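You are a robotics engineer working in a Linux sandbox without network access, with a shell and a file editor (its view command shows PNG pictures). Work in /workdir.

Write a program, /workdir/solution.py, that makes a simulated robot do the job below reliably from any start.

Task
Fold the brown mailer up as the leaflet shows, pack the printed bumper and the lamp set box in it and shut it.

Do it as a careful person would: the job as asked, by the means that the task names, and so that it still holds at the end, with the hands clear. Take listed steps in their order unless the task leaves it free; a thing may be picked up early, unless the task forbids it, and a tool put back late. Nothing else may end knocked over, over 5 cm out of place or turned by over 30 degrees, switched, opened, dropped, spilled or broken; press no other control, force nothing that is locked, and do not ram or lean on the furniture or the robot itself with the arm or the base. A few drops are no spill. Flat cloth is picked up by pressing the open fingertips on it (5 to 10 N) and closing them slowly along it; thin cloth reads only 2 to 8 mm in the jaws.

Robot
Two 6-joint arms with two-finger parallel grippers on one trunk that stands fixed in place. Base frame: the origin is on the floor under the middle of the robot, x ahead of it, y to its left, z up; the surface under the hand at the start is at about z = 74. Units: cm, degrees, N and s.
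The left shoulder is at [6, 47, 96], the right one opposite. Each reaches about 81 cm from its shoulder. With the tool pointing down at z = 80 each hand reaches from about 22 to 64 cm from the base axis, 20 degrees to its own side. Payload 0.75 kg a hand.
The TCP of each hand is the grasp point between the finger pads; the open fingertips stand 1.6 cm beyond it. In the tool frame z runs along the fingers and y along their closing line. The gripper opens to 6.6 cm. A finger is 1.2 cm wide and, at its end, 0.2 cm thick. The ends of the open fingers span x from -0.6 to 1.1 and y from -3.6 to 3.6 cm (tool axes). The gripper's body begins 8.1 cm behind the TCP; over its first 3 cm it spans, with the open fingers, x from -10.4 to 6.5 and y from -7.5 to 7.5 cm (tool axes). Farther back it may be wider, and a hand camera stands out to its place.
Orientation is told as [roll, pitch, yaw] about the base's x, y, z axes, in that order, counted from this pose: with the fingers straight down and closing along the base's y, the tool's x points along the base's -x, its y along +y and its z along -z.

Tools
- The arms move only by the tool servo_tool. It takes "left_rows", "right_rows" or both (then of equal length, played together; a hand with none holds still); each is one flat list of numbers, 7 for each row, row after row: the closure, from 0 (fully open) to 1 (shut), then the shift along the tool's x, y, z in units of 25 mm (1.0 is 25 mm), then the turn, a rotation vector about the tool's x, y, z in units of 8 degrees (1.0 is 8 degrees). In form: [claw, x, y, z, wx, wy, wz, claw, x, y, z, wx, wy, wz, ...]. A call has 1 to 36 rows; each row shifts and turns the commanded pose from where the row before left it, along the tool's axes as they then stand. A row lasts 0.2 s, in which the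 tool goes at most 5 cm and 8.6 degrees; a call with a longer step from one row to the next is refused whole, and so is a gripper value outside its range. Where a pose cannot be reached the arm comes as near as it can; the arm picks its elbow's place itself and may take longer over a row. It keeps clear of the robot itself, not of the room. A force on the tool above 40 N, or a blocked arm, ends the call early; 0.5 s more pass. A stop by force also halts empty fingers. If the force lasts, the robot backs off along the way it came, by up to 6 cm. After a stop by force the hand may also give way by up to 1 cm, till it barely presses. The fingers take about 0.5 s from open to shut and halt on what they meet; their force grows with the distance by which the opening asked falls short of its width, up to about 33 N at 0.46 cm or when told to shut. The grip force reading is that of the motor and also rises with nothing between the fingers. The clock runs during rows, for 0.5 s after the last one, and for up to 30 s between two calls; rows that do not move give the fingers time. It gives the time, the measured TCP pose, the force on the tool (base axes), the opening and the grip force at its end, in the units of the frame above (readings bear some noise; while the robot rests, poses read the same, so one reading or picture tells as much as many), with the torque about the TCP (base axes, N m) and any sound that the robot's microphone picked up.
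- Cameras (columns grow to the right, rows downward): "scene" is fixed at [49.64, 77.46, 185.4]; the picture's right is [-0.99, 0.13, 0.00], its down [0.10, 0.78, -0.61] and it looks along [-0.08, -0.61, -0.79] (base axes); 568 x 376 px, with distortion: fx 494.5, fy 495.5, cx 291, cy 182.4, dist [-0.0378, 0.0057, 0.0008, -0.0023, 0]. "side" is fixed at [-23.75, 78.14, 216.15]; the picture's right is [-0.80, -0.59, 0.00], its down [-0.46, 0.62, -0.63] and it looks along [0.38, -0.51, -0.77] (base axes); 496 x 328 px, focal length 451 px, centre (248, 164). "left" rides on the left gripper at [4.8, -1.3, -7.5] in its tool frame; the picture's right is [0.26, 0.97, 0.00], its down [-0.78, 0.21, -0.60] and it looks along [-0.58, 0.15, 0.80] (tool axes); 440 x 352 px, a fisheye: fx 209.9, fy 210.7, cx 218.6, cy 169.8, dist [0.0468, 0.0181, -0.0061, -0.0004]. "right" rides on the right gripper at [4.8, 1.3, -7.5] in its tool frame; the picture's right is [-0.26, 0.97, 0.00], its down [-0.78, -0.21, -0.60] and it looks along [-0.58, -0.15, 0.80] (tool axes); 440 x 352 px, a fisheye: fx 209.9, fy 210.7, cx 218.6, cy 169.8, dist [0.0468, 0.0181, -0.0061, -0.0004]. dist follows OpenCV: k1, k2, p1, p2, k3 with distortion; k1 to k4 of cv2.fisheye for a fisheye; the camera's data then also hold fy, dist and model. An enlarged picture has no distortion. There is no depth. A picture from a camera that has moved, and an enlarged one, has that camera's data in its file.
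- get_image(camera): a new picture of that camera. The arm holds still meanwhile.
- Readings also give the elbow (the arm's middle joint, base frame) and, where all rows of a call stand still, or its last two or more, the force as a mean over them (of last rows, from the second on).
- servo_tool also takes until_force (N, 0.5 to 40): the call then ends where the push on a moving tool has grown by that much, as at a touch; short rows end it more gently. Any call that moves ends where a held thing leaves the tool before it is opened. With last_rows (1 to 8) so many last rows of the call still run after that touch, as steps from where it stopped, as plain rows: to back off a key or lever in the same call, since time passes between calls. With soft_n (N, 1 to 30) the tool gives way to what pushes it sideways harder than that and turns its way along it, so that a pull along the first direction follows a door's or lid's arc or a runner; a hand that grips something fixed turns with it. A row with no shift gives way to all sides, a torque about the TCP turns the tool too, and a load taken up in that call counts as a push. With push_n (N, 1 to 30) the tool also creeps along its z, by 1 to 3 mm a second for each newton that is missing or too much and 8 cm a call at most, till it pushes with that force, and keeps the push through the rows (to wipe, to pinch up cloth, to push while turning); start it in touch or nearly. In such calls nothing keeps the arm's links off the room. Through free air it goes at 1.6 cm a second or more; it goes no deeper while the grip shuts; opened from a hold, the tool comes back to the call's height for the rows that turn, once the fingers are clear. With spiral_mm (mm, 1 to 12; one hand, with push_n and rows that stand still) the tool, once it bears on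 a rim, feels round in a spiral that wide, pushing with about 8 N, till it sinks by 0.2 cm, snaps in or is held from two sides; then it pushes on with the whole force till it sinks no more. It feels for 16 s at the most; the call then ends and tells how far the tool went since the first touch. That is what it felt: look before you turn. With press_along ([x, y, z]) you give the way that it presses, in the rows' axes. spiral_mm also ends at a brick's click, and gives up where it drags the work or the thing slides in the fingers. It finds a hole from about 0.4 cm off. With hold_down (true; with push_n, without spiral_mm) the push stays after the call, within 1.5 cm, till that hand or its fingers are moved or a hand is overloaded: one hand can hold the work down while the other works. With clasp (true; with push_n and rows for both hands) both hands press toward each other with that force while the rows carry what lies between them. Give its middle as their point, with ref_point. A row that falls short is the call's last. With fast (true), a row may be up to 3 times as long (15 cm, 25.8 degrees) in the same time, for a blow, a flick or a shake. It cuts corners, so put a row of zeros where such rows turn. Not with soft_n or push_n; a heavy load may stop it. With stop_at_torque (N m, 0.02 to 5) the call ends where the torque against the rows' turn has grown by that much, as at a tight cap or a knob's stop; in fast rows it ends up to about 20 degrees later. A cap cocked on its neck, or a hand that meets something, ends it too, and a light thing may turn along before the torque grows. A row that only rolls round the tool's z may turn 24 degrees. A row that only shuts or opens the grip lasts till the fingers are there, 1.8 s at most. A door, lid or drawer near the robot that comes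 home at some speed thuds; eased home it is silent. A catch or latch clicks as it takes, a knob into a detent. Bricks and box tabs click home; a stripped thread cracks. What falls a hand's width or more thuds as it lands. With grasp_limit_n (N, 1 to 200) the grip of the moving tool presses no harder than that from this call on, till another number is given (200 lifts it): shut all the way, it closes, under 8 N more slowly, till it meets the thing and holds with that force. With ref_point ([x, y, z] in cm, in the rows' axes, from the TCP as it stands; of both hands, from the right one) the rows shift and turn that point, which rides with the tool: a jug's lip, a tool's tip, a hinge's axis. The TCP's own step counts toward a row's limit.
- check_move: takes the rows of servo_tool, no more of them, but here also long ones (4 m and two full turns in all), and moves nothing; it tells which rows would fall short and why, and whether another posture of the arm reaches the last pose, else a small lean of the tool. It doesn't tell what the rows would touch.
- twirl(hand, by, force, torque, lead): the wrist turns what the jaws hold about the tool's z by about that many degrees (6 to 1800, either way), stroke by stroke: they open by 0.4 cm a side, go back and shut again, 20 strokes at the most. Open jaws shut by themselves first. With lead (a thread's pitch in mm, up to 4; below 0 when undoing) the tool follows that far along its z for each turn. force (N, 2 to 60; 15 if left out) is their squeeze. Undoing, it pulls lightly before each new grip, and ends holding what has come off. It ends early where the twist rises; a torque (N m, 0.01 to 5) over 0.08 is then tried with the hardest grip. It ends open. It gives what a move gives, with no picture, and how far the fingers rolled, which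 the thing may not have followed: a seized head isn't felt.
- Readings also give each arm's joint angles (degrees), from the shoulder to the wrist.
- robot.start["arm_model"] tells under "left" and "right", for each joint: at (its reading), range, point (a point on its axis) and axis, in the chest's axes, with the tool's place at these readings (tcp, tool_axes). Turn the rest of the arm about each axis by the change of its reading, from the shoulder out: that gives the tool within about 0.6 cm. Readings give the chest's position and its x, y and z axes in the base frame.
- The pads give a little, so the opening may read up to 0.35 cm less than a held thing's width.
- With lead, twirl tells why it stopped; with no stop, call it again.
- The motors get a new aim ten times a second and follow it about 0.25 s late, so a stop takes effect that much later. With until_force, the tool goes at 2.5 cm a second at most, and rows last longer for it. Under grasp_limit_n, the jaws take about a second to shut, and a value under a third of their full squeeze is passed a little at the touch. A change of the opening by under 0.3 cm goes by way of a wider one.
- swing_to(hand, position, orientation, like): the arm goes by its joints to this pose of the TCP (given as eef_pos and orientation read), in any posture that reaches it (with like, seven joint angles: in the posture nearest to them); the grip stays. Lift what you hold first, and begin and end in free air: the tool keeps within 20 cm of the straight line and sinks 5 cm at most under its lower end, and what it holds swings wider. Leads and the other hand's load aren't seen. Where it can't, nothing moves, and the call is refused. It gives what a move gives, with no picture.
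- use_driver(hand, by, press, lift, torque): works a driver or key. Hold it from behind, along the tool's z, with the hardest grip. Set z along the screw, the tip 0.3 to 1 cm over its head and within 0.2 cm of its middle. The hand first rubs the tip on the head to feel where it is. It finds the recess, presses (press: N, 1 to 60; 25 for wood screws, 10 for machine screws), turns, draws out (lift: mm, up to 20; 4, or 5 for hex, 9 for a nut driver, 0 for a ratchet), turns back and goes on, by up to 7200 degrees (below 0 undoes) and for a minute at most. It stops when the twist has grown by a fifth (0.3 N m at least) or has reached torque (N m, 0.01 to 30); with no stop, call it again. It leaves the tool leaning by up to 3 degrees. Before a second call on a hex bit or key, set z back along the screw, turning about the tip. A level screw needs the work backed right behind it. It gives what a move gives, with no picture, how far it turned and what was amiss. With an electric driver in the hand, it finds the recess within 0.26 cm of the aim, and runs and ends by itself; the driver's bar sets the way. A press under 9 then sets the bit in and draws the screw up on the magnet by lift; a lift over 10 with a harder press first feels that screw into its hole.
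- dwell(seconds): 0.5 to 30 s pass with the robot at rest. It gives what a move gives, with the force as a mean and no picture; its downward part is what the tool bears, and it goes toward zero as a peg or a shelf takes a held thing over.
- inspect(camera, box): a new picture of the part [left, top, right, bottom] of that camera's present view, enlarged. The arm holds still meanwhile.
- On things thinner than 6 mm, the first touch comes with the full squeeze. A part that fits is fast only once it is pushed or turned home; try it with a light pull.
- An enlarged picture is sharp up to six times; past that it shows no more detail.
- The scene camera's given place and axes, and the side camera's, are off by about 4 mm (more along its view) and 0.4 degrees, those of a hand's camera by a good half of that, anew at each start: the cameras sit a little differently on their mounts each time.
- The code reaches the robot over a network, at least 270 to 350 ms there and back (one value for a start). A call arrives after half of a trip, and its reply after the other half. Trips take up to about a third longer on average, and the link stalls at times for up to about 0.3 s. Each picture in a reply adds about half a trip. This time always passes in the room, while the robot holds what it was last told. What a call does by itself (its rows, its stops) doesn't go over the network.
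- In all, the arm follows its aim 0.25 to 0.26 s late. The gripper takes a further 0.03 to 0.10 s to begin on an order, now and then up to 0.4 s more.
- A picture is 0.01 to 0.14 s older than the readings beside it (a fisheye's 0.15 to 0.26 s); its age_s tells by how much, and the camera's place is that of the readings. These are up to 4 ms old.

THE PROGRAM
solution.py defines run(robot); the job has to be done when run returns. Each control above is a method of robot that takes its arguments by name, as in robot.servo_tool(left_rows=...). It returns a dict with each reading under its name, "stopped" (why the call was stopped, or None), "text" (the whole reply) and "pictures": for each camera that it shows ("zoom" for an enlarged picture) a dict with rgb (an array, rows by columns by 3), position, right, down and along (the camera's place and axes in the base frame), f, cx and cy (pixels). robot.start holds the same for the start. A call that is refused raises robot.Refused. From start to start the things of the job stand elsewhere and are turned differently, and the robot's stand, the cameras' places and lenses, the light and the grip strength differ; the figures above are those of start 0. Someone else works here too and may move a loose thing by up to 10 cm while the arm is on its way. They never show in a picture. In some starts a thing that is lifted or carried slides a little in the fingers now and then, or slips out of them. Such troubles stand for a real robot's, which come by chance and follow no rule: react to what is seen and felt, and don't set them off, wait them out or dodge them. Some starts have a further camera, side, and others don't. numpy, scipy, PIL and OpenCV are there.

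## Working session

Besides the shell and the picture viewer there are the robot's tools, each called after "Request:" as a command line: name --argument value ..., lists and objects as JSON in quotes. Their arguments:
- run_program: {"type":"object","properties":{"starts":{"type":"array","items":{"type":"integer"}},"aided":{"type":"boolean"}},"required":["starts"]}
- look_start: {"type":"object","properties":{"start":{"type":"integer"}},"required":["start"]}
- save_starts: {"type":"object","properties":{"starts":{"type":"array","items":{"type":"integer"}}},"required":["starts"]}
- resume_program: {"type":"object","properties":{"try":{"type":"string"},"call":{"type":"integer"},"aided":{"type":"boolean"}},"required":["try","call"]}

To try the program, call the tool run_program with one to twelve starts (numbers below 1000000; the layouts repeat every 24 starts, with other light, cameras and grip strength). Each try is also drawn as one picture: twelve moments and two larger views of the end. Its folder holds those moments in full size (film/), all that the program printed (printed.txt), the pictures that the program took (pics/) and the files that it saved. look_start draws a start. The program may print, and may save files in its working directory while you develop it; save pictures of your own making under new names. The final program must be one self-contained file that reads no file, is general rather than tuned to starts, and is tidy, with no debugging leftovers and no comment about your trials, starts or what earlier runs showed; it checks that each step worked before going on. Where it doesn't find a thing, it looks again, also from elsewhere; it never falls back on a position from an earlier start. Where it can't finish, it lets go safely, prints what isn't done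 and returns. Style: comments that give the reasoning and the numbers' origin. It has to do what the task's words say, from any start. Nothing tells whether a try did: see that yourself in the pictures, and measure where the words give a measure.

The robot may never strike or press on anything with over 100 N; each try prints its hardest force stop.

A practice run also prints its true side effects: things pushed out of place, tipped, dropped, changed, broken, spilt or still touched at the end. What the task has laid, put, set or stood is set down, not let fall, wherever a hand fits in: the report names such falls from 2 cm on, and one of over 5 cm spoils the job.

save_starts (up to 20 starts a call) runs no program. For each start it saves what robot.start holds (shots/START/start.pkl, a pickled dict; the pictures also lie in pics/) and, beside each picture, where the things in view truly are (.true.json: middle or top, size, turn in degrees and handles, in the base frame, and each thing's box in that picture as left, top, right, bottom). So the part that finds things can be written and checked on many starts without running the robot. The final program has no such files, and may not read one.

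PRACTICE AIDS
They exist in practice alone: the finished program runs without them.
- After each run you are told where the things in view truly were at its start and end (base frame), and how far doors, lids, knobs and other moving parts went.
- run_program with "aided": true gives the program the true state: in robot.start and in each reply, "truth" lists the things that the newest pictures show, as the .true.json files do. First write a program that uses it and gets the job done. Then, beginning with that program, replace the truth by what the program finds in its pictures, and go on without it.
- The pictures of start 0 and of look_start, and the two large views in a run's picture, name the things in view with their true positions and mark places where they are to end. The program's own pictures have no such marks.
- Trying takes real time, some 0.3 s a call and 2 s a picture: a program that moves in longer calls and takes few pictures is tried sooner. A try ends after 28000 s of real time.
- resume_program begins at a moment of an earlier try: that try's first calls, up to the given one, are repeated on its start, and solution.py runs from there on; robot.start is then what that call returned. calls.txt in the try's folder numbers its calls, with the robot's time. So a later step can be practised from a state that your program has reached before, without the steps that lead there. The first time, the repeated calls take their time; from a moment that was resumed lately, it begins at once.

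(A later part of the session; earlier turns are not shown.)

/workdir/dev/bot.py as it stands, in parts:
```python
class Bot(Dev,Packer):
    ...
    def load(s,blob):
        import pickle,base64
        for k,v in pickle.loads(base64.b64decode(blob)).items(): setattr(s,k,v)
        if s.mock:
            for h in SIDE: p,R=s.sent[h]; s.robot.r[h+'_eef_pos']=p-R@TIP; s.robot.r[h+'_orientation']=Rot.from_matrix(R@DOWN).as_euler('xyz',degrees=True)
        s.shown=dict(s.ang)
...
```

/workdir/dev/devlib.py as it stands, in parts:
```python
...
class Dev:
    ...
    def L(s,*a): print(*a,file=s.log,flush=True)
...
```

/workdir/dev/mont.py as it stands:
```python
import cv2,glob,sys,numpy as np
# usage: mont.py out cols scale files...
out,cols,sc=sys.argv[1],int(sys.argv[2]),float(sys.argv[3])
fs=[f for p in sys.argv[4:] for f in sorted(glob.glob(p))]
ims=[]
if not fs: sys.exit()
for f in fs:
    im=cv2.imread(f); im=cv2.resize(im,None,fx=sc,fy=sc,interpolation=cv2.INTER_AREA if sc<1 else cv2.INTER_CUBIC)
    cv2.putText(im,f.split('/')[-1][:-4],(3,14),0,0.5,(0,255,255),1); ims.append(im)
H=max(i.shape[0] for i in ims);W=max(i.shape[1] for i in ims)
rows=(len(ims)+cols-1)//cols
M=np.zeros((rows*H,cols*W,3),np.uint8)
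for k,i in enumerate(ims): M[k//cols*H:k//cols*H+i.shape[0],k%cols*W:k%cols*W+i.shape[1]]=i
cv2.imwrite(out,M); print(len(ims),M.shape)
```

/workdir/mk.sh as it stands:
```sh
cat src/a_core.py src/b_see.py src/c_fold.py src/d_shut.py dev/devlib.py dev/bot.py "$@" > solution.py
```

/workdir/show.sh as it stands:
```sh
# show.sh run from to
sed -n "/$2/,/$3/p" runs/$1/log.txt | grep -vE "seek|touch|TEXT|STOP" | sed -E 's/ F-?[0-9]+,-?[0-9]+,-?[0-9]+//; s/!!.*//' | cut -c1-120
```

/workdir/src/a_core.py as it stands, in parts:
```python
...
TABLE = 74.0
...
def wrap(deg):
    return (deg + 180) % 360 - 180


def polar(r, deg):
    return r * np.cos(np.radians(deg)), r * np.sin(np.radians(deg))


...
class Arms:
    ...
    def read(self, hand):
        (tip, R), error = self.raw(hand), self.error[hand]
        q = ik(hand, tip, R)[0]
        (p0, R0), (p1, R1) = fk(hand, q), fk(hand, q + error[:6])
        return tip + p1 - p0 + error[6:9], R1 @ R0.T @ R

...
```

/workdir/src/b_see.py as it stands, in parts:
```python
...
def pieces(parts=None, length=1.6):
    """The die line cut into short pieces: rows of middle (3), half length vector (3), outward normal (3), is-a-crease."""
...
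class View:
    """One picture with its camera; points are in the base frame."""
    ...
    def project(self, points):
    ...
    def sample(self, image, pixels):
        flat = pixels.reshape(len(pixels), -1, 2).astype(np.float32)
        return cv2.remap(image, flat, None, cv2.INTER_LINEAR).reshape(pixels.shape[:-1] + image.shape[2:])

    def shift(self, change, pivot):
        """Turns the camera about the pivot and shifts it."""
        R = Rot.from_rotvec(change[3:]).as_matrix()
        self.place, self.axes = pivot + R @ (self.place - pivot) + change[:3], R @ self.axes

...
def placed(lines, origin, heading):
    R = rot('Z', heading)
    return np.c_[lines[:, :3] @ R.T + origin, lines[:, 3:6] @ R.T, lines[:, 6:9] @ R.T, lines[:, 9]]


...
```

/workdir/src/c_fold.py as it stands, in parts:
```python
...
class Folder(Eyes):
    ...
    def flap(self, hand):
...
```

```bash
cd /workdir && ls runs/063_start54/s*.jpg runs/064_start54/s*.jpg; python3 dev/mont.py /tmp/m.png 4 0.9 'runs/063_start54/s[0-9]*.jpg'
```

```text
runs/063_start54/s106.jpg
runs/063_start54/s146.jpg
runs/063_start54/s151.jpg
runs/063_start54/s162.jpg
runs/063_start54/s169.jpg
runs/063_start54/s207.jpg
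runs/064_start54/s110.jpg
runs/064_start54/s150.jpg
runs/064_start54/s155.jpg
runs/064_start54/s166.jpg
runs/064_start54/s173.jpg
runs/064_start54/s211.jpg
6 (634, 1584, 3)
```

View /tmp/m.png

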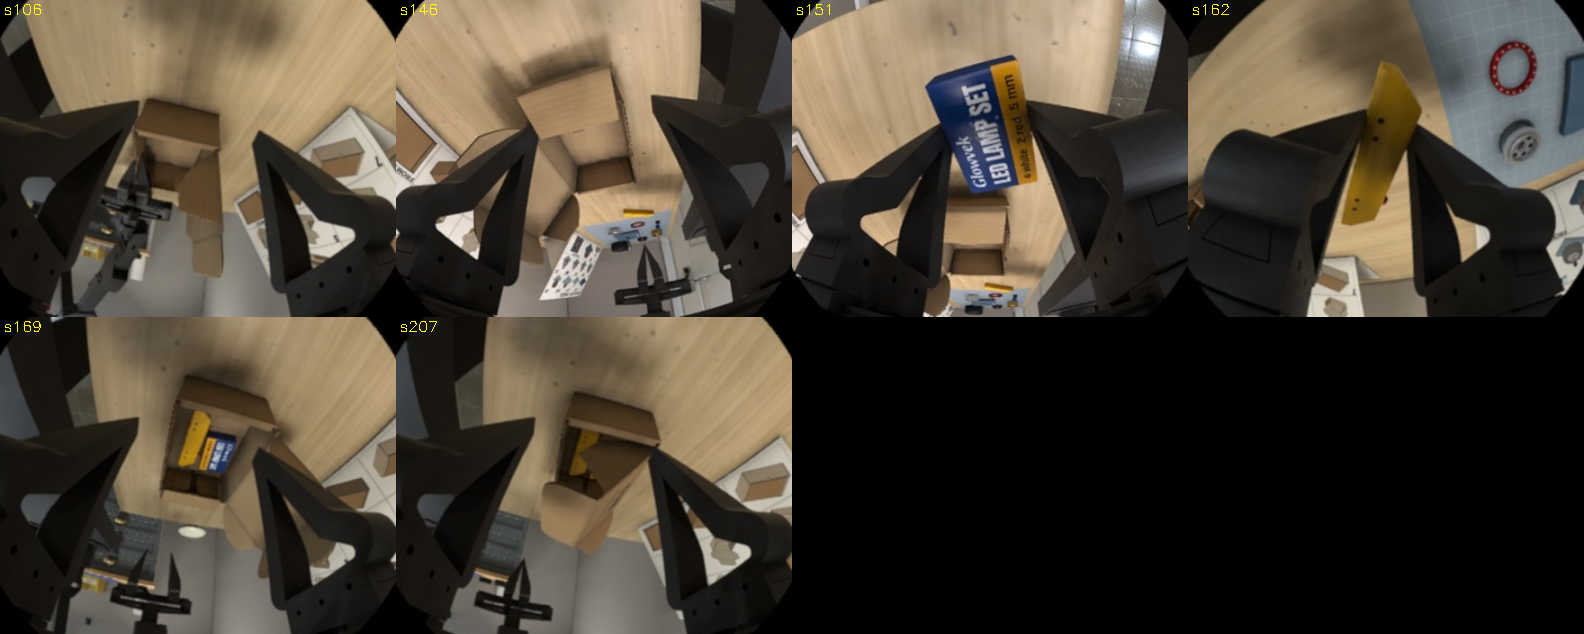

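```bash
cd /workdir && python3 dev/mont.py /tmp/m.png 3 1.2 'runs/064_start54/s[0-9]*.jpg'
```

```text
6 (844, 1584, 3)
```

View /tmp/m.png

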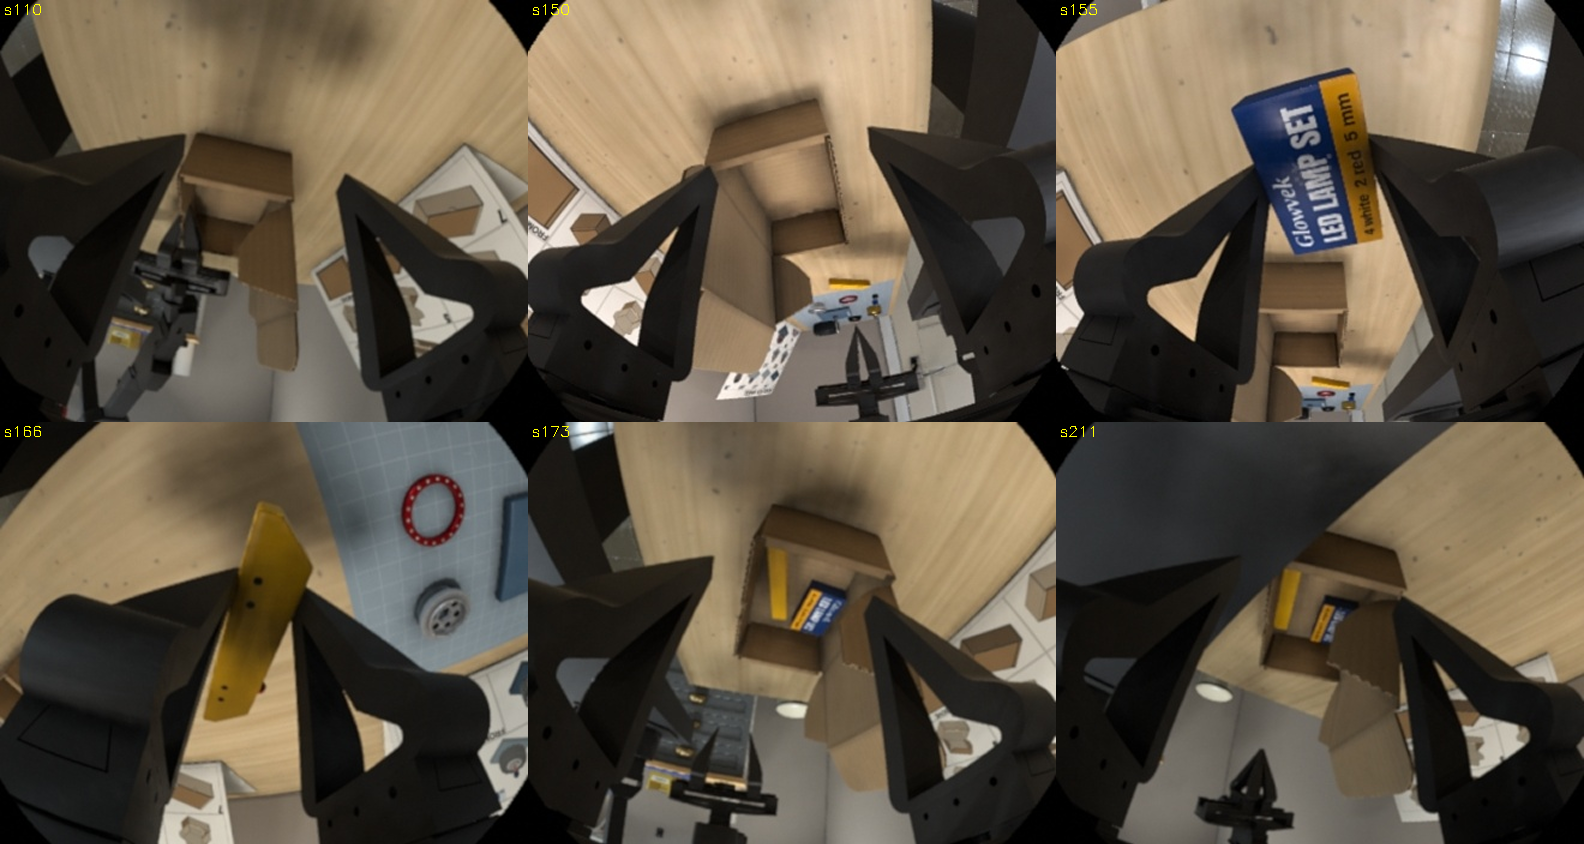

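```bash
cd /workdir && grep -E "upright|wipe|down|foot|drag|loose|free|seat|again|heard|STATE|STOP" runs/064_start54/log.txt | sed -E 's/ F-?[0-9]+,-?[0-9]+,-?[0-9]+//; s/!!.*//; s/\|box[^A-Z]*/| /' | cut -c1-100 | head -52; for r in 3 9; do echo == $r;  sed -n '/MARK ears/,$p' runs/065_start$r/log.txt | grep -E "pinch|deep|upright|wipe|down|drag|loose|free|seat|again|heard|STATE|STOP"  | sed -E 's/ F-?[0-9]+,-?[0-9]+,-?[0-9]+//; s/!!.*//; s/\|box[^A-Z]*/| /' | cut -c1-100 | head -24; done
```

```text
   STATE B87 F88 Lbe100 Lfe100 Rbe100 Rfe100 Rw1 (array([41.9, -0.5, 74.2]), 1.0, 0)
23 upright |r -1.2,-10.3,6.4 e0.1,-0.2,-0.2 w3.17 | Ri34 Ro78 Rt50
24 wipe |r -1.3,-9.1,6.4 e0.1,-0.2,-0.0 w2.77 | Ro87 Rt48
25 wipe |r -1.1,-8.2,5.8 e0.2,0.1,0.1 w2.44 | Ri40 Ro91 Rt64
26 wipe |r -1.1,-7.9,5.2 e0.2,0.3,0.3 w2.23 | Ri46 Ro89 Rt75
27 wipe |r -1.3,-8.0,4.3 e0.1,0.0,0.1 w2.10 | Rbe89 Rfe90 Ri50 Rt93
28 down |r -1.2,-7.8,3.3 e0.2,-0.0,-0.0 w2.33 | Rbe92 Ri57 Rt96
29 down |r -1.3,-7.6,2.4 e0.1,-0.1,-0.0 w2.72 | Rbe89
30 down |r -1.3,-7.6,1.6 e0.1,-0.1,-0.2 w2.90 | Ri60
   STOP 31 stopped in row 3 (right hand): the held thing left the tool; the commanded pose is now th
31 foot |r -1.3,-7.8,1.6 e0.0,0.0,0.0 w2.85 | Ri61 Rt98
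32 foot |r -1.3,-7.9,1.6 e0.1,-0.0,-0.2 w2.05 | Ri79 Rt87
   STOP 33 stopped in row 3 (right hand): the held thing left the tool; the commanded pose is now th
33 foot |r -1.3,-8.4,1.7 e0.0,0.0,0.0 w1.62 | Ri109 Rt70
34 foot |r -1.5,-8.3,1.5 e-0.1,-0.0,-0.3 w1.24 | 
35 foot |r -1.5,-8.5,1.5 e-0.1,0.0,-0.3 w0.88 | Rt72
36 foot |r -1.5,-8.5,1.5 e-0.1,-0.0,-0.3 w0.88 | 
   TEXT 37 heard: click
37 drag |r -1.3,-8.5,1.4 e0.1,0.0,0.8 w0.96 | Ri101 Rt80
38 loose |r -1.5,-8.8,0.8 e-0.1,-0.3,-0.4 w3.03 | 
39 free |r -1.6,-8.8,7.2 e-0.2,-0.3,-0.3 w0.00 | 
41 seat |r -0.0,-8.1,6.2 e-0.0,0.3,0.2 w0.00 | 
42 seat |r -0.0,-8.0,6.1 e-0.0,0.4,0.5 w0.00 | Ri99
43 free |r -1.1,-15.6,9.1 e0.3,0.4,0.1 w2.95 | 
   STATE B86 F87 Lbe100 Lfe100 Rbe89 Rfe89 Ri99 Ro90 Rt80 Rw1 (array([42.1, -0.9, 74.2]), 1.0, 0)
   STOP 44 stopped in row 1 (left hand): the force on the tool changed by as much as was asked; the 
75 upright |l -1.2,10.2,6.5 e0.2,0.0,-0.1 w3.19 | Li22 Lo87 Lt47
76 wipe |l -1.1,9.2,6.3 e0.3,0.2,-0.1 w2.79 | Lfe102 Lo91 Lt56
77 wipe |l -1.0,8.3,5.8 e0.4,-0.1,0.1 w2.36 | Li32 Lt72
78 wipe |l -1.0,8.0,5.2 e0.4,-0.3,0.3 w2.24 | Li37 Lt83 Rt95
   STOP 79 stopped in row 2 (left hand): the held thing left the tool; the commanded pose is now the
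79 wipe |l -1.0,8.2,4.5 e0.0,0.0,0.0 w2.09 | Lbe91 Lfe92 Li51 Lo89 Lt90 Ri84
80 down |l -1.1,8.0,3.8 e0.3,0.2,0.5 w2.23 | Li54 Lo90 Lt95
81 down |l -1.2,7.7,2.8 e0.2,0.2,0.4 w2.88 | Lfe89
82 down |l -1.2,7.7,2.1 e0.2,0.3,0.3 w2.91 | Li57 Lo89 Lt96
83 foot |l -1.2,7.9,2.2 e0.2,0.2,0.3 w2.53 | Li61
84 foot |l -1.2,8.1,2.1 e0.2,0.2,0.3 w2.14 | Li68 Lt94
85 foot |l -1.2,8.2,2.2 e0.2,0.1,0.4 w1.78 | Li84 Lt83
   STOP 86 stopped in row 3 (left hand): the held thing left the tool; the commanded pose is now the
86 foot |l -1.3,8.7,2.2 e0.0,0.0,0.0 w1.47 | Li100 Lt79
   TEXT 87 heard: click
87 foot |l -1.2,8.6,2.2 e0.2,0.1,0.4 w0.95 | Lo90
88 foot |l -1.2,8.6,2.2 e0.2,0.1,0.4 w0.95 | 
89 drag |l -0.9,8.6,1.7 e0.5,0.1,1.0 w0.94 | Lt81
90 loose |l -1.3,8.6,1.0 e0.1,0.1,-0.2 w2.99 | Li99
91 free |l -1.6,8.7,7.3 e-0.2,0.2,-0.2 w0.00 | 
93 seat |l 0.1,8.2,6.2 e0.1,-0.2,0.2 w0.00 | 
94 seat |l 0.1,8.1,6.1 e0.1,-0.3,0.5 w0.00 | Li97 Lt82
95 free |l -1.2,15.7,9.2 e0.2,-0.3,0.2 w3.01 | 
   STATE B86 F86 Lbe90 Lfe89 Li96 Lo90 Lt83 Rbe89 Rfe89 Ri84 Ro89 Rt95 Rw1 (array([41.7,  0.9, 74.2]
107 free |l 4.2,15.9,13.0 e0.1,-0.1,-0.0 w3.01 | Lw100
   STATE B86 F86 Lbe89 Lfe89 Li96 Lo90 Lt83 Lw100 Rbe89 Rfe89 Ri84 Ro89 Rt95 Rw1 (array([41.8,  0.9,
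== 3
182 pinch |r -2.9,-15.7,3.3 e-0.1,-0.0,-0.1 w0.17 | Ri71
186 deep |r -1.1,-10.1,5.7 e-0.2,-0.0,-0.1 w0.00 | 
193 upright |r -1.6,-10.7,6.1 e-0.2,-0.6,-0.5 w3.23 | Lfe80 Rfe55 Ri33 Rt83
194 wipe |r -1.6,-9.3,6.1 e-0.3,-0.4,-0.4 w2.80 | Ri12 Rt48
195 wipe |r -1.5,-8.7,5.4 e-0.1,-0.3,-0.3 w2.45 | 
196 wipe |r -1.5,-8.4,4.6 e-0.2,-0.2,-0.3 w2.24 | 
197 wipe |r -1.5,-8.3,4.0 e-0.1,-0.3,-0.2 w2.03 | 
198 down |r -1.3,-8.2,3.3 e0.1,-0.4,0.0 w2.24 | Lfe79 Rfe51 Ro2
199 down |r -1.5,-8.0,2.2 e-0.0,-0.5,-0.2 w2.72 | Rfe35
200 down |r -1.4,-8.0,1.5 e-0.0,-0.6,-0.3 w2.93 | Rfe29
207 drag |r -1.4,-9.0,0.5 e0.0,-0.5,-0.2 w0.88 | Rfe22
208 loose |r -1.5,-9.0,0.7 e-0.1,-0.5,-0.5 w2.98 | 
209 free |r -1.8,-9.1,6.9 e-0.4,-0.6,-0.6 w0.00 | 
211 seat |r 0.1,-8.1,5.6 e0.1,0.4,0.0 w0.00 | 
212 free |r -1.0,-15.7,9.2 e0.4,0.3,0.2 w3.01 | 
213 again |r -1.4,-7.4,5.9 e0.1,0.3,0.1 w3.38 | Lfe76
214 wipe |r -1.2,-8.7,6.9 e0.1,0.3,0.4 w2.80 | 
215 wipe |r -1.1,-8.1,5.8 e0.2,0.2,0.1 w2.40 | 
216 wipe |r -1.1,-7.9,4.9 e0.3,0.3,0.0 w2.14 | 
217 wipe |r -1.2,-7.8,4.3 e0.2,0.3,0.1 w1.97 | 
218 down |r -1.2,-7.4,3.6 e0.2,0.4,0.3 w2.31 | 
219 down |r -1.1,-7.2,2.7 e0.3,0.3,0.2 w2.71 | 
220 down |r -1.1,-7.2,2.0 e0.3,0.3,0.2 w2.90 | 
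227 drag |r -1.1,-8.2,0.8 e0.3,0.3,0.2 w0.81 | 
== 9
169 pinch |r -2.6,-15.8,3.4 e0.2,-0.0,0.0 w0.18 | Ri73 Rt8
   STOP 170 stopped in row 9 (right hand): the force on the tool passed its limit at 40 N (the readi
173 deep |r -1.6,-8.7,6.1 e-0.7,1.4,0.3 w0.37 | Lo4 Rfe86
   STOP 175 stopped in row 3 (right hand): the held thing left the tool; the commanded pose is now t
180 upright |r -1.5,-10.5,6.4 e-0.2,-0.3,-0.2 w3.20 | Rfe55 Ri30 Ro4 Rt87
181 wipe |r -1.5,-9.2,6.3 e-0.1,-0.2,-0.2 w2.85 | Ri7 Rt49
182 wipe |r -1.4,-8.6,5.5 e-0.0,-0.2,-0.2 w2.37 | 
183 wipe |r -1.4,-8.2,4.6 e-0.1,-0.0,-0.3 w2.18 | 
184 wipe |r -1.4,-8.2,4.0 e-0.0,-0.2,-0.2 w1.95 | 
185 down |r -1.5,-8.0,3.1 e-0.0,-0.2,-0.2 w2.31 | Rfe47
186 down |r -1.4,-7.8,2.2 e0.0,-0.3,-0.3 w2.73 | Rfe38 Ro2
187 down |r -1.3,-7.7,1.6 e0.1,-0.3,-0.2 w2.92 | Rfe34
194 drag |r -1.3,-8.8,0.5 e0.1,-0.3,-0.1 w0.82 | Rfe26
195 loose |r -1.4,-8.9,0.8 e-0.0,-0.4,-0.4 w3.03 | Rfe23
196 free |r -1.5,-8.9,7.1 e-0.1,-0.4,-0.4 w0.00 | Rfe40
198 seat |r 0.0,-8.4,5.6 e0.0,0.1,0.0 w0.00 | 
199 free |r -1.3,-15.7,9.2 e0.1,0.3,0.2 w3.00 | 
200 again |r -1.4,-7.5,5.9 e0.0,0.2,0.2 w3.33 | 
201 wipe |r -1.3,-8.6,6.6 e0.1,0.3,0.1 w2.76 | 
202 wipe |r -1.1,-8.1,5.9 e0.2,0.2,0.2 w2.40 | 
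203 wipe |r -1.2,-7.9,5.2 e0.1,0.3,0.2 w2.19 | 
204 wipe |r -1.2,-7.9,4.4 e0.1,0.2,0.2 w2.02 | 
205 down |r -1.3,-7.5,3.5 e0.2,0.2,0.2 w2.29 | 
206 down |r -1.3,-7.3,2.6 e0.1,0.3,0.2 w2.74 | 
```

```bash
cd /workdir && cp src/c_fold.py old/c_fold_065.py && cp src/b_see.py old/b_see_065.py
python3 - <<'E'
import re
s=open('src/b_see.py').read()
s=s.replace('''    def shift(self, change, pivot):''','''    def search(self, lines, centre, reach, headings):
        """Tries the level edges among the lines at every place within reach of centre; gives the best (score, origin, heading)."""
        cell, n = 0.4, int(reach / 0.4)
        lines = lines[(lines[:, 9] == 0) & (lines[:, 5] == 0)]
        rim = int(np.hypot(lines[:, 0], lines[:, 1]).max() / cell) + 2
        offsets = np.arange(-n - rim, n + rim + 1) * cell
        plan = np.stack(np.meshgrid(centre[0] + offsets, centre[1] + offsets, [0.], indexing='ij'), -1)[:, :, 0]
        slopes, maps, best = {}, {}, (-np.inf, None, None)
        for z in np.unique(lines[:, 2]):
            pixels = self.project(plan + [0, 0, TABLE + z])
            clear = cv2.erode(self.sample(self.clear, pixels), np.ones((3, 3))) > 0.99
            slopes[z] = np.array(np.gradient(cv2.GaussianBlur(self.sample(self.light, pixels), (0, 0), 1.2))) * clear
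        for heading in headings:
            total = np.zeros((2 * n + 1, 2 * n + 1), np.float32)
            for line in placed(lines, 0, heading):
                key = line[2], int(round(np.degrees(np.arctan2(line[7], line[6])) / 15)) % 24
                if key not in maps:
                    gx, gy = slopes[key[0]]
                    c, s = polar(1, 15 * key[1])
                    maps[key] = cv2.dilate(np.tanh((c * gx + s * gy - abs(c * gy - s * gx)) / 0.03).astype(np.float32), np.ones((3, 3)))
                i, j = np.round(line[:2] / cell).astype(int) + rim
                total += maps[key][i:i + 2 * n + 1, j:j + 2 * n + 1]
            i, j = np.unravel_index(cv2.blur(total, (3, 3)).argmax(), total.shape)
            if total[i, j] / len(lines) > best[0]:
                best = total[i, j] / len(lines), plan[i + rim, j + rim] + [0, 0, TABLE], float(heading)
        return best

    def shift(self, change, pivot):''')
open('src/b_see.py','w').write(s)
E
cat > dev/t_search.py <<'E'
import pickle,json,glob,time,sys
exec(open('src/a_core.py').read()+open('src/b_see.py').read())
for n in range(40):
    st=pickle.load(open(f'shots/{n}/start.pkl','rb'))
    tr=[t for f in glob.glob(f'shots/{n}/pics/*.true.json') for t in json.load(open(f))['things'] if t['name']=='brown mailer'][0]
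    o=f'{n:2d}'
    for c in('scene','side','left','right'):
        if c not in st['pictures']: o+=' | --'; continue
        t=time.time(); v=View(st['pictures'][c]); sc,p,h=v.search(pieces(),[40,0],26,range(-180,180,3))
        o+=f" | {sc:.2f} {np.linalg.norm(p[:2]-tr['centre'][:2]):4.1f} {wrap(h-tr['yaw']-90):4.0f}"
    print(o,f'{time.time()-t:.1f}s')
E
python3 dev/t_search.py
```

```text
Traceback (most recent call last):
  File "/workdir/dev/t_search.py", line 9, in <module>
    t=time.time(); v=View(st['pictures'][c]); sc,p,h=v.search(pieces(),[40,0],26,range(-180,180,3))
                                                     ~~~~~~~~^^^^^^^^^^^^^^^^^^^^^^^^^^^^^^^^^^^^^^
  File "<string>", line 279, in search
KeyError: np.float64(0.29999999999999993)
```

```bash
cd /workdir && sed -i 's/            for line in placed(lines, 0, heading):/            for z, line in zip(lines[:, 2], placed(lines, 0, heading)):/; s/key = line\[2\], int(round/key = z, int(round/; s/gx, gy = slopes\[key\[0\]\]/gx, gy = slopes[z]/' src/b_see.py && python3 dev/t_search.py
```

```text
 0 | 0.72  1.6   -1 | 0.56  0.7    2 | 0.50  1.4    2 | 0.45  1.2   -1 0.5s
 1 | 0.52  0.2    2 | 0.51  0.8    2 | 0.45  0.4   -1 | 0.33  1.1   -1 0.4s
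 2 | 0.71  1.5   -2 | 0.32  0.9    1 | 0.50  2.9    4 | 0.34  2.1    4 0.5s
 3 | 0.81  2.2    1 | 0.39  0.5    1 | 0.40  4.1    1 | 0.49  2.4   -2 0.5s
 4 | 0.49  1.0   -1 | 0.84  0.6   -1 | 0.59  1.6   -1 | 0.24 21.6  -76 0.4s
 5 | 0.58  1.7   -1 | 0.75  0.3   -1 | 0.48  1.5   -1 | 0.38  0.3   -1 0.5s
 6 | 0.39  1.4    0 | 0.51  0.1    0 | 0.48  1.8    0 | 0.40  1.5    0 0.5s
 7 | 0.77  1.4   -1 | 0.79  0.6   -1 | 0.61  2.3   -1 | 0.61  3.2   -1 0.5s
 8 | 0.65  0.4    1 | 0.60  1.3    1 | 0.27 29.6   10 | 0.38  0.5   -2 0.4s
 9 | 0.69  1.4   -1 | 0.43  1.2   -1 | 0.52  1.6   -1 | 0.31  2.1    2 0.7s
10 | 0.58  0.9    0 | 0.55  0.4    0 | 0.16 10.9  -75 | 0.48  2.2    3 0.9s
11 | 0.49  0.9    1 | 0.42  0.2    1 | 0.25 13.6  -98 | 0.45  1.5   -2 0.7s
12 | 0.70  0.8    0 | 0.70  1.0    0 | 0.43  0.8   -3 | 0.40  1.7    0 0.5s
13 | 0.63  1.1   -1 | 0.54  0.6   -1 | 0.43  0.6    5 | 0.46  1.8    5 0.5s
14 | 0.41  0.5    1 | 0.68  0.4    1 | 0.29  0.6    1 | 0.27  0.8   -2 0.6s
15 | 0.35  0.9 -178 | 0.39  0.7   -1 | 0.21 16.6   38 | 0.31  1.7    2 0.7s
16 | 0.35  0.7   -1 | 0.27 23.2  -52 | 0.43  2.4    2 | 0.38  3.0   -1 0.5s
17 | 0.42  2.9    0 | 0.58  0.5    0 | 0.26  1.5    0 | 0.29  2.9    3 0.4s
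18 | 0.43  0.7    0 | 0.56  0.8    0 | 0.36  1.3    0 | 0.34  1.5    0 0.5s
19 | 0.56  1.4    2 | 0.72  0.6   -1 | 0.43  2.0    2 | 0.38  1.5   -1 0.4s
20 | 0.67  0.8   -1 | 0.75  0.1   -1 | 0.36  2.6    5 | 0.31  0.8   -1 0.6s
21 | 0.48  1.4    0 | 0.76  0.9    0 | 0.34  2.3   -3 | 0.57  3.1    3 0.5s
22 | 0.69  0.6    1 | 0.39  0.7    1 | 0.40  2.6    1 | 0.51  2.0   -2 0.7s
23 | 0.40  0.5   -1 | 0.42  0.3   -1 | 0.26 33.1  134 | 0.35  2.0    2 0.7s
24 | 0.70  0.8   -1 | 0.76  0.6    2 | 0.46  0.7    5 | 0.53  1.8   -1 0.7s
25 | 0.65  0.7   -1 | 0.45  0.2    2 | 0.51  0.4   -1 | 0.27  1.1  179 0.8s
26 | 0.67  0.4   -2 | 0.58  0.4   -2 | 0.45  3.1    4 | 0.46  1.6    4 0.7s
27 | 0.66  0.5   -2 | 0.59  0.6   -2 | 0.31  3.7   -2 | 0.46  2.0   -2 0.6s
28 | 0.71  1.6   -1 | 0.47  1.0   -1 | 0.35  1.3    2 | 0.37  0.9   -4 0.7s
29 | 0.73  1.4   -1 | 0.67  0.6   -1 | 0.16 36.3  -94 | 0.46  0.3   -1 0.5s
30 | 0.59  1.4    0 | 0.75  0.6    0 | 0.21 20.2   24 | 0.33  1.9    0 0.5s
31 | 0.69  1.0    2 | 0.75  0.6   -1 | 0.53  2.1   -1 | 0.54  2.4   -1 0.4s
32 | 0.66  1.7    1 | 0.65  0.4    1 | 0.25  1.7    4 | 0.38  0.9   -2 0.6s
33 | 0.61  0.8   -1 | 0.68  0.5   -1 | 0.34  1.2   -1 | 0.42  1.8    2 0.9s
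34 | 0.57  0.7    0 | 0.41  0.6    0 | 0.43  1.1    0 | 0.48  1.8    3 0.8s
35 | 0.45  1.5    1 | 0.51  0.5    1 | 0.26 12.6  -83 | 0.40  0.9   -2 0.9s
36 | 0.71  0.4    0 | 0.68  0.9    0 | 0.42  0.8   -3 | 0.42  2.2    0 0.4s
37 | 0.65  2.3   -1 | 0.53  1.9    2 | 0.26 17.3 -103 | 0.46  2.1    5 0.5s
38 | 0.51  1.6   -2 | 0.60  0.8    1 | 0.32  0.9    1 | 0.45  0.8   -2 0.5s
39 | 0.42  0.9   -1 | 0.60  0.4   -1 | 0.23 13.7   35 | 0.37  1.4  179 0.4s
```

```bash
cd /workdir && cat > /tmp/pv.py <<'E'
import pickle,json,glob,time,sys
exec(open('src/a_core.py').read()+open('src/b_see.py').read())
ims=[]
for n in range(24):
    st=pickle.load(open(f'shots/{n}/start.pkl','rb'))
    v=View(st['pictures']['scene'])
    xs=np.arange(80,10,-.35); ys=np.arange(70,-70,-.35)
    plan=np.stack(np.meshgrid(xs,ys,[74.9],indexing='ij'),-1)[:,:,0]
    im=v.sample(v.rgb,v.project(plan)).clip(0,255).astype(np.uint8)[:,:,::-1].copy()
    cv2.putText(im,str(n),(3,15),0,.6,(0,255,255),2)
    ims.append(im)
cv2.imwrite('/tmp/m.png',np.vstack([np.hstack(ims[i:i+4]) for i in range(0,24,4)]))
E
python3 /tmp/pv.py; python3 - <<'E'
import json,glob
for n in (0,1,4):
    d={}
    for f in glob.glob(f'/workdir/shots/{n}/pics/*.true.json'):
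        for t in json.load(open(f))['things']: d[t['name']]=t
    print(n,[(k,t.get('centre'),t.get('size')) for k,t in d.items() if not k.startswith('brown')])
E
```

```text
0 [('printed bumper', [41.0, 29.3, 74.8], [11.6, 2.4, 1.7]), ('lamp set box', [45.5, -32.8, 74.9], [7.0, 4.2, 1.8])]
1 [('printed bumper', [38.8, 18.7, 74.8], [11.6, 2.4, 1.7]), ('lamp set box', [40.6, -42.3, 74.9], [7.0, 4.2, 1.8])]
4 [('printed bumper', [23.0, 27.3, 74.8], [11.6, 2.4, 1.7]), ('lamp set box', [37.7, -29.6, 74.9], [7.0, 4.2, 1.8])]
```

View /tmp/m.png

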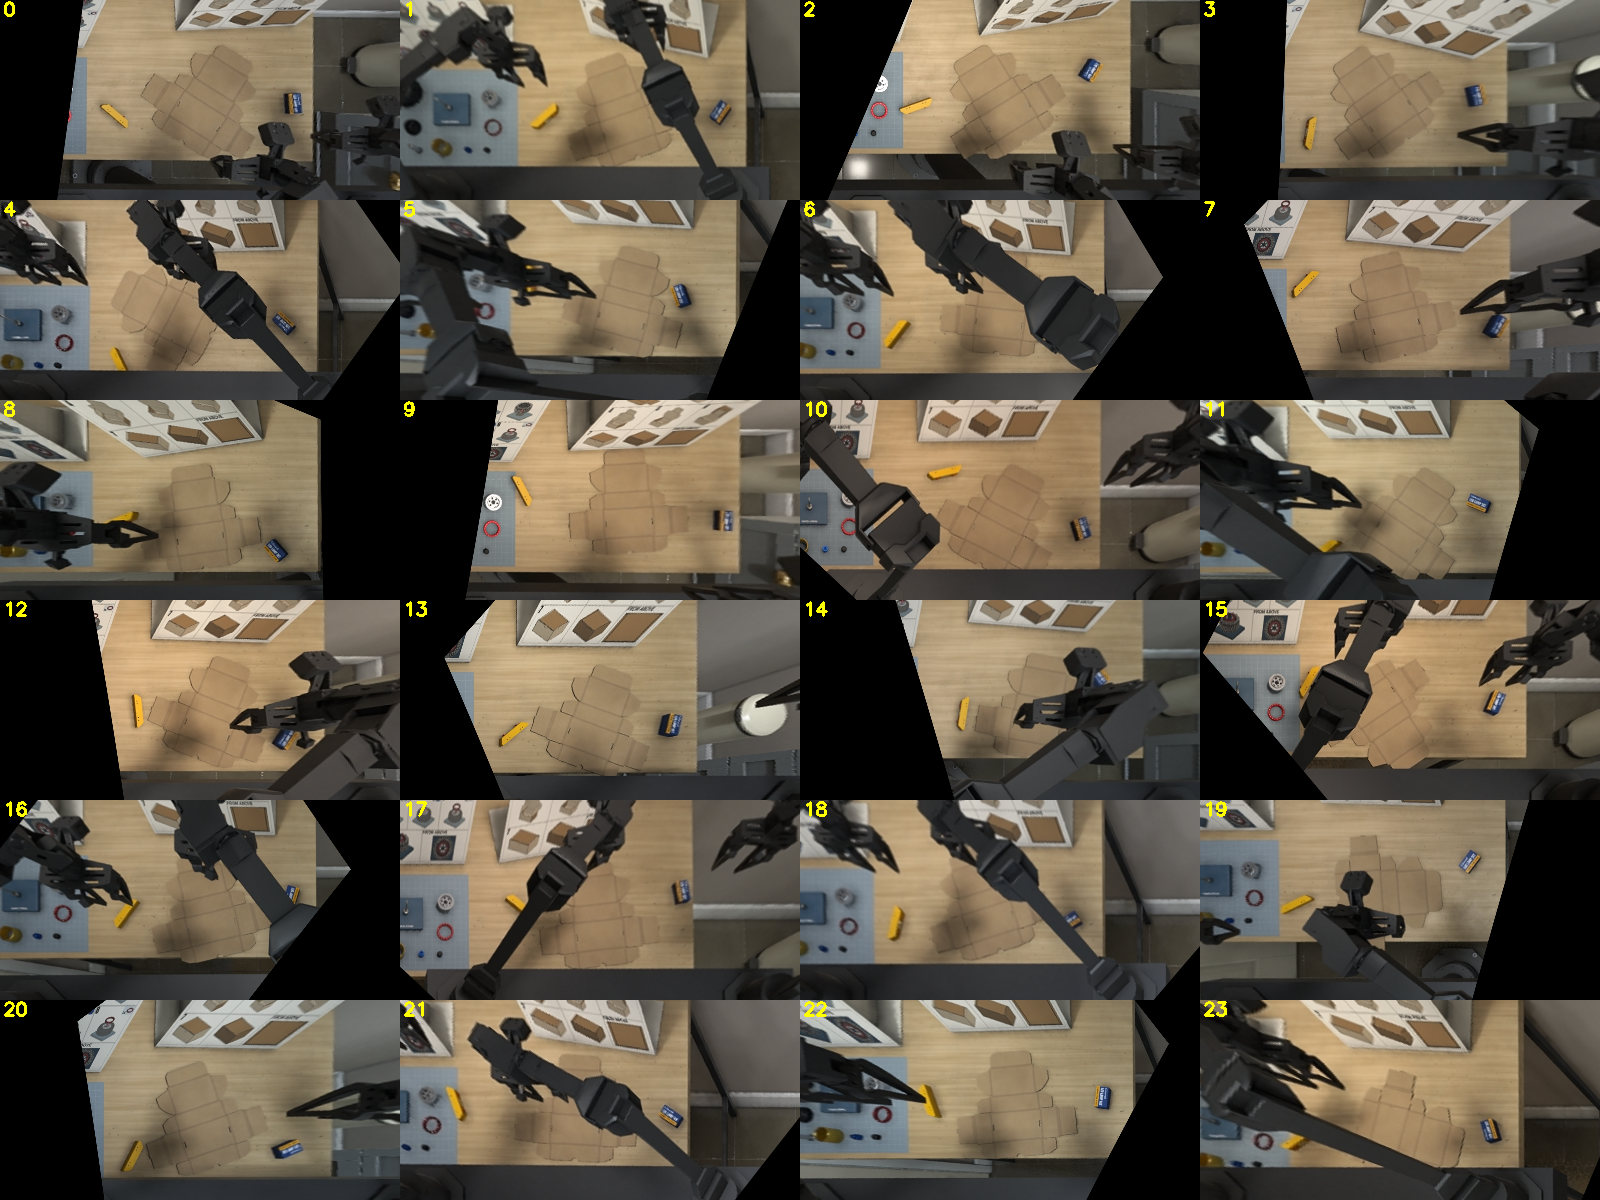

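```bash
cd /workdir && cat > /tmp/cs.py <<'E'
import pickle,json,glob,time,sys
exec(open('src/a_core.py').read()+open('src/b_see.py').read())
ims=[]
for n,c in [(0,'left'),(1,'left'),(9,'left'),(14,'left'),(19,'right'),(12,'right'),(23,'right'),(2,'scene')]:
    st=pickle.load(open(f'shots/{n}/start.pkl','rb'))
    rgb=cv2.resize(st['pictures'][c]['rgb'],(440,352)); L=np.log(cv2.GaussianBlur(rgb.astype(np.float32),(0,0),.7)+8)
    y=(L[...,1]-L[...,2])-1.2*(L[...,0]-L[...,1]); b=L[...,2]-(L[...,0]+L[...,1])/2
    m=np.dstack([np.clip(b*400,0,255),np.clip(y*300,0,255),(y>.45)*255]).astype(np.uint8); m[b>.4]=(255,255,255)
    ims+=[rgb[:,:,::-1],m]
cv2.imwrite('/tmp/m.png',cv2.resize(np.vstack([np.hstack(ims[i:i+4]) for i in range(0,16,4)]),None,fx=.85,fy=.85,interpolation=cv2.INTER_AREA))
E
python3 /tmp/cs.py
```

```text
(no output)
```

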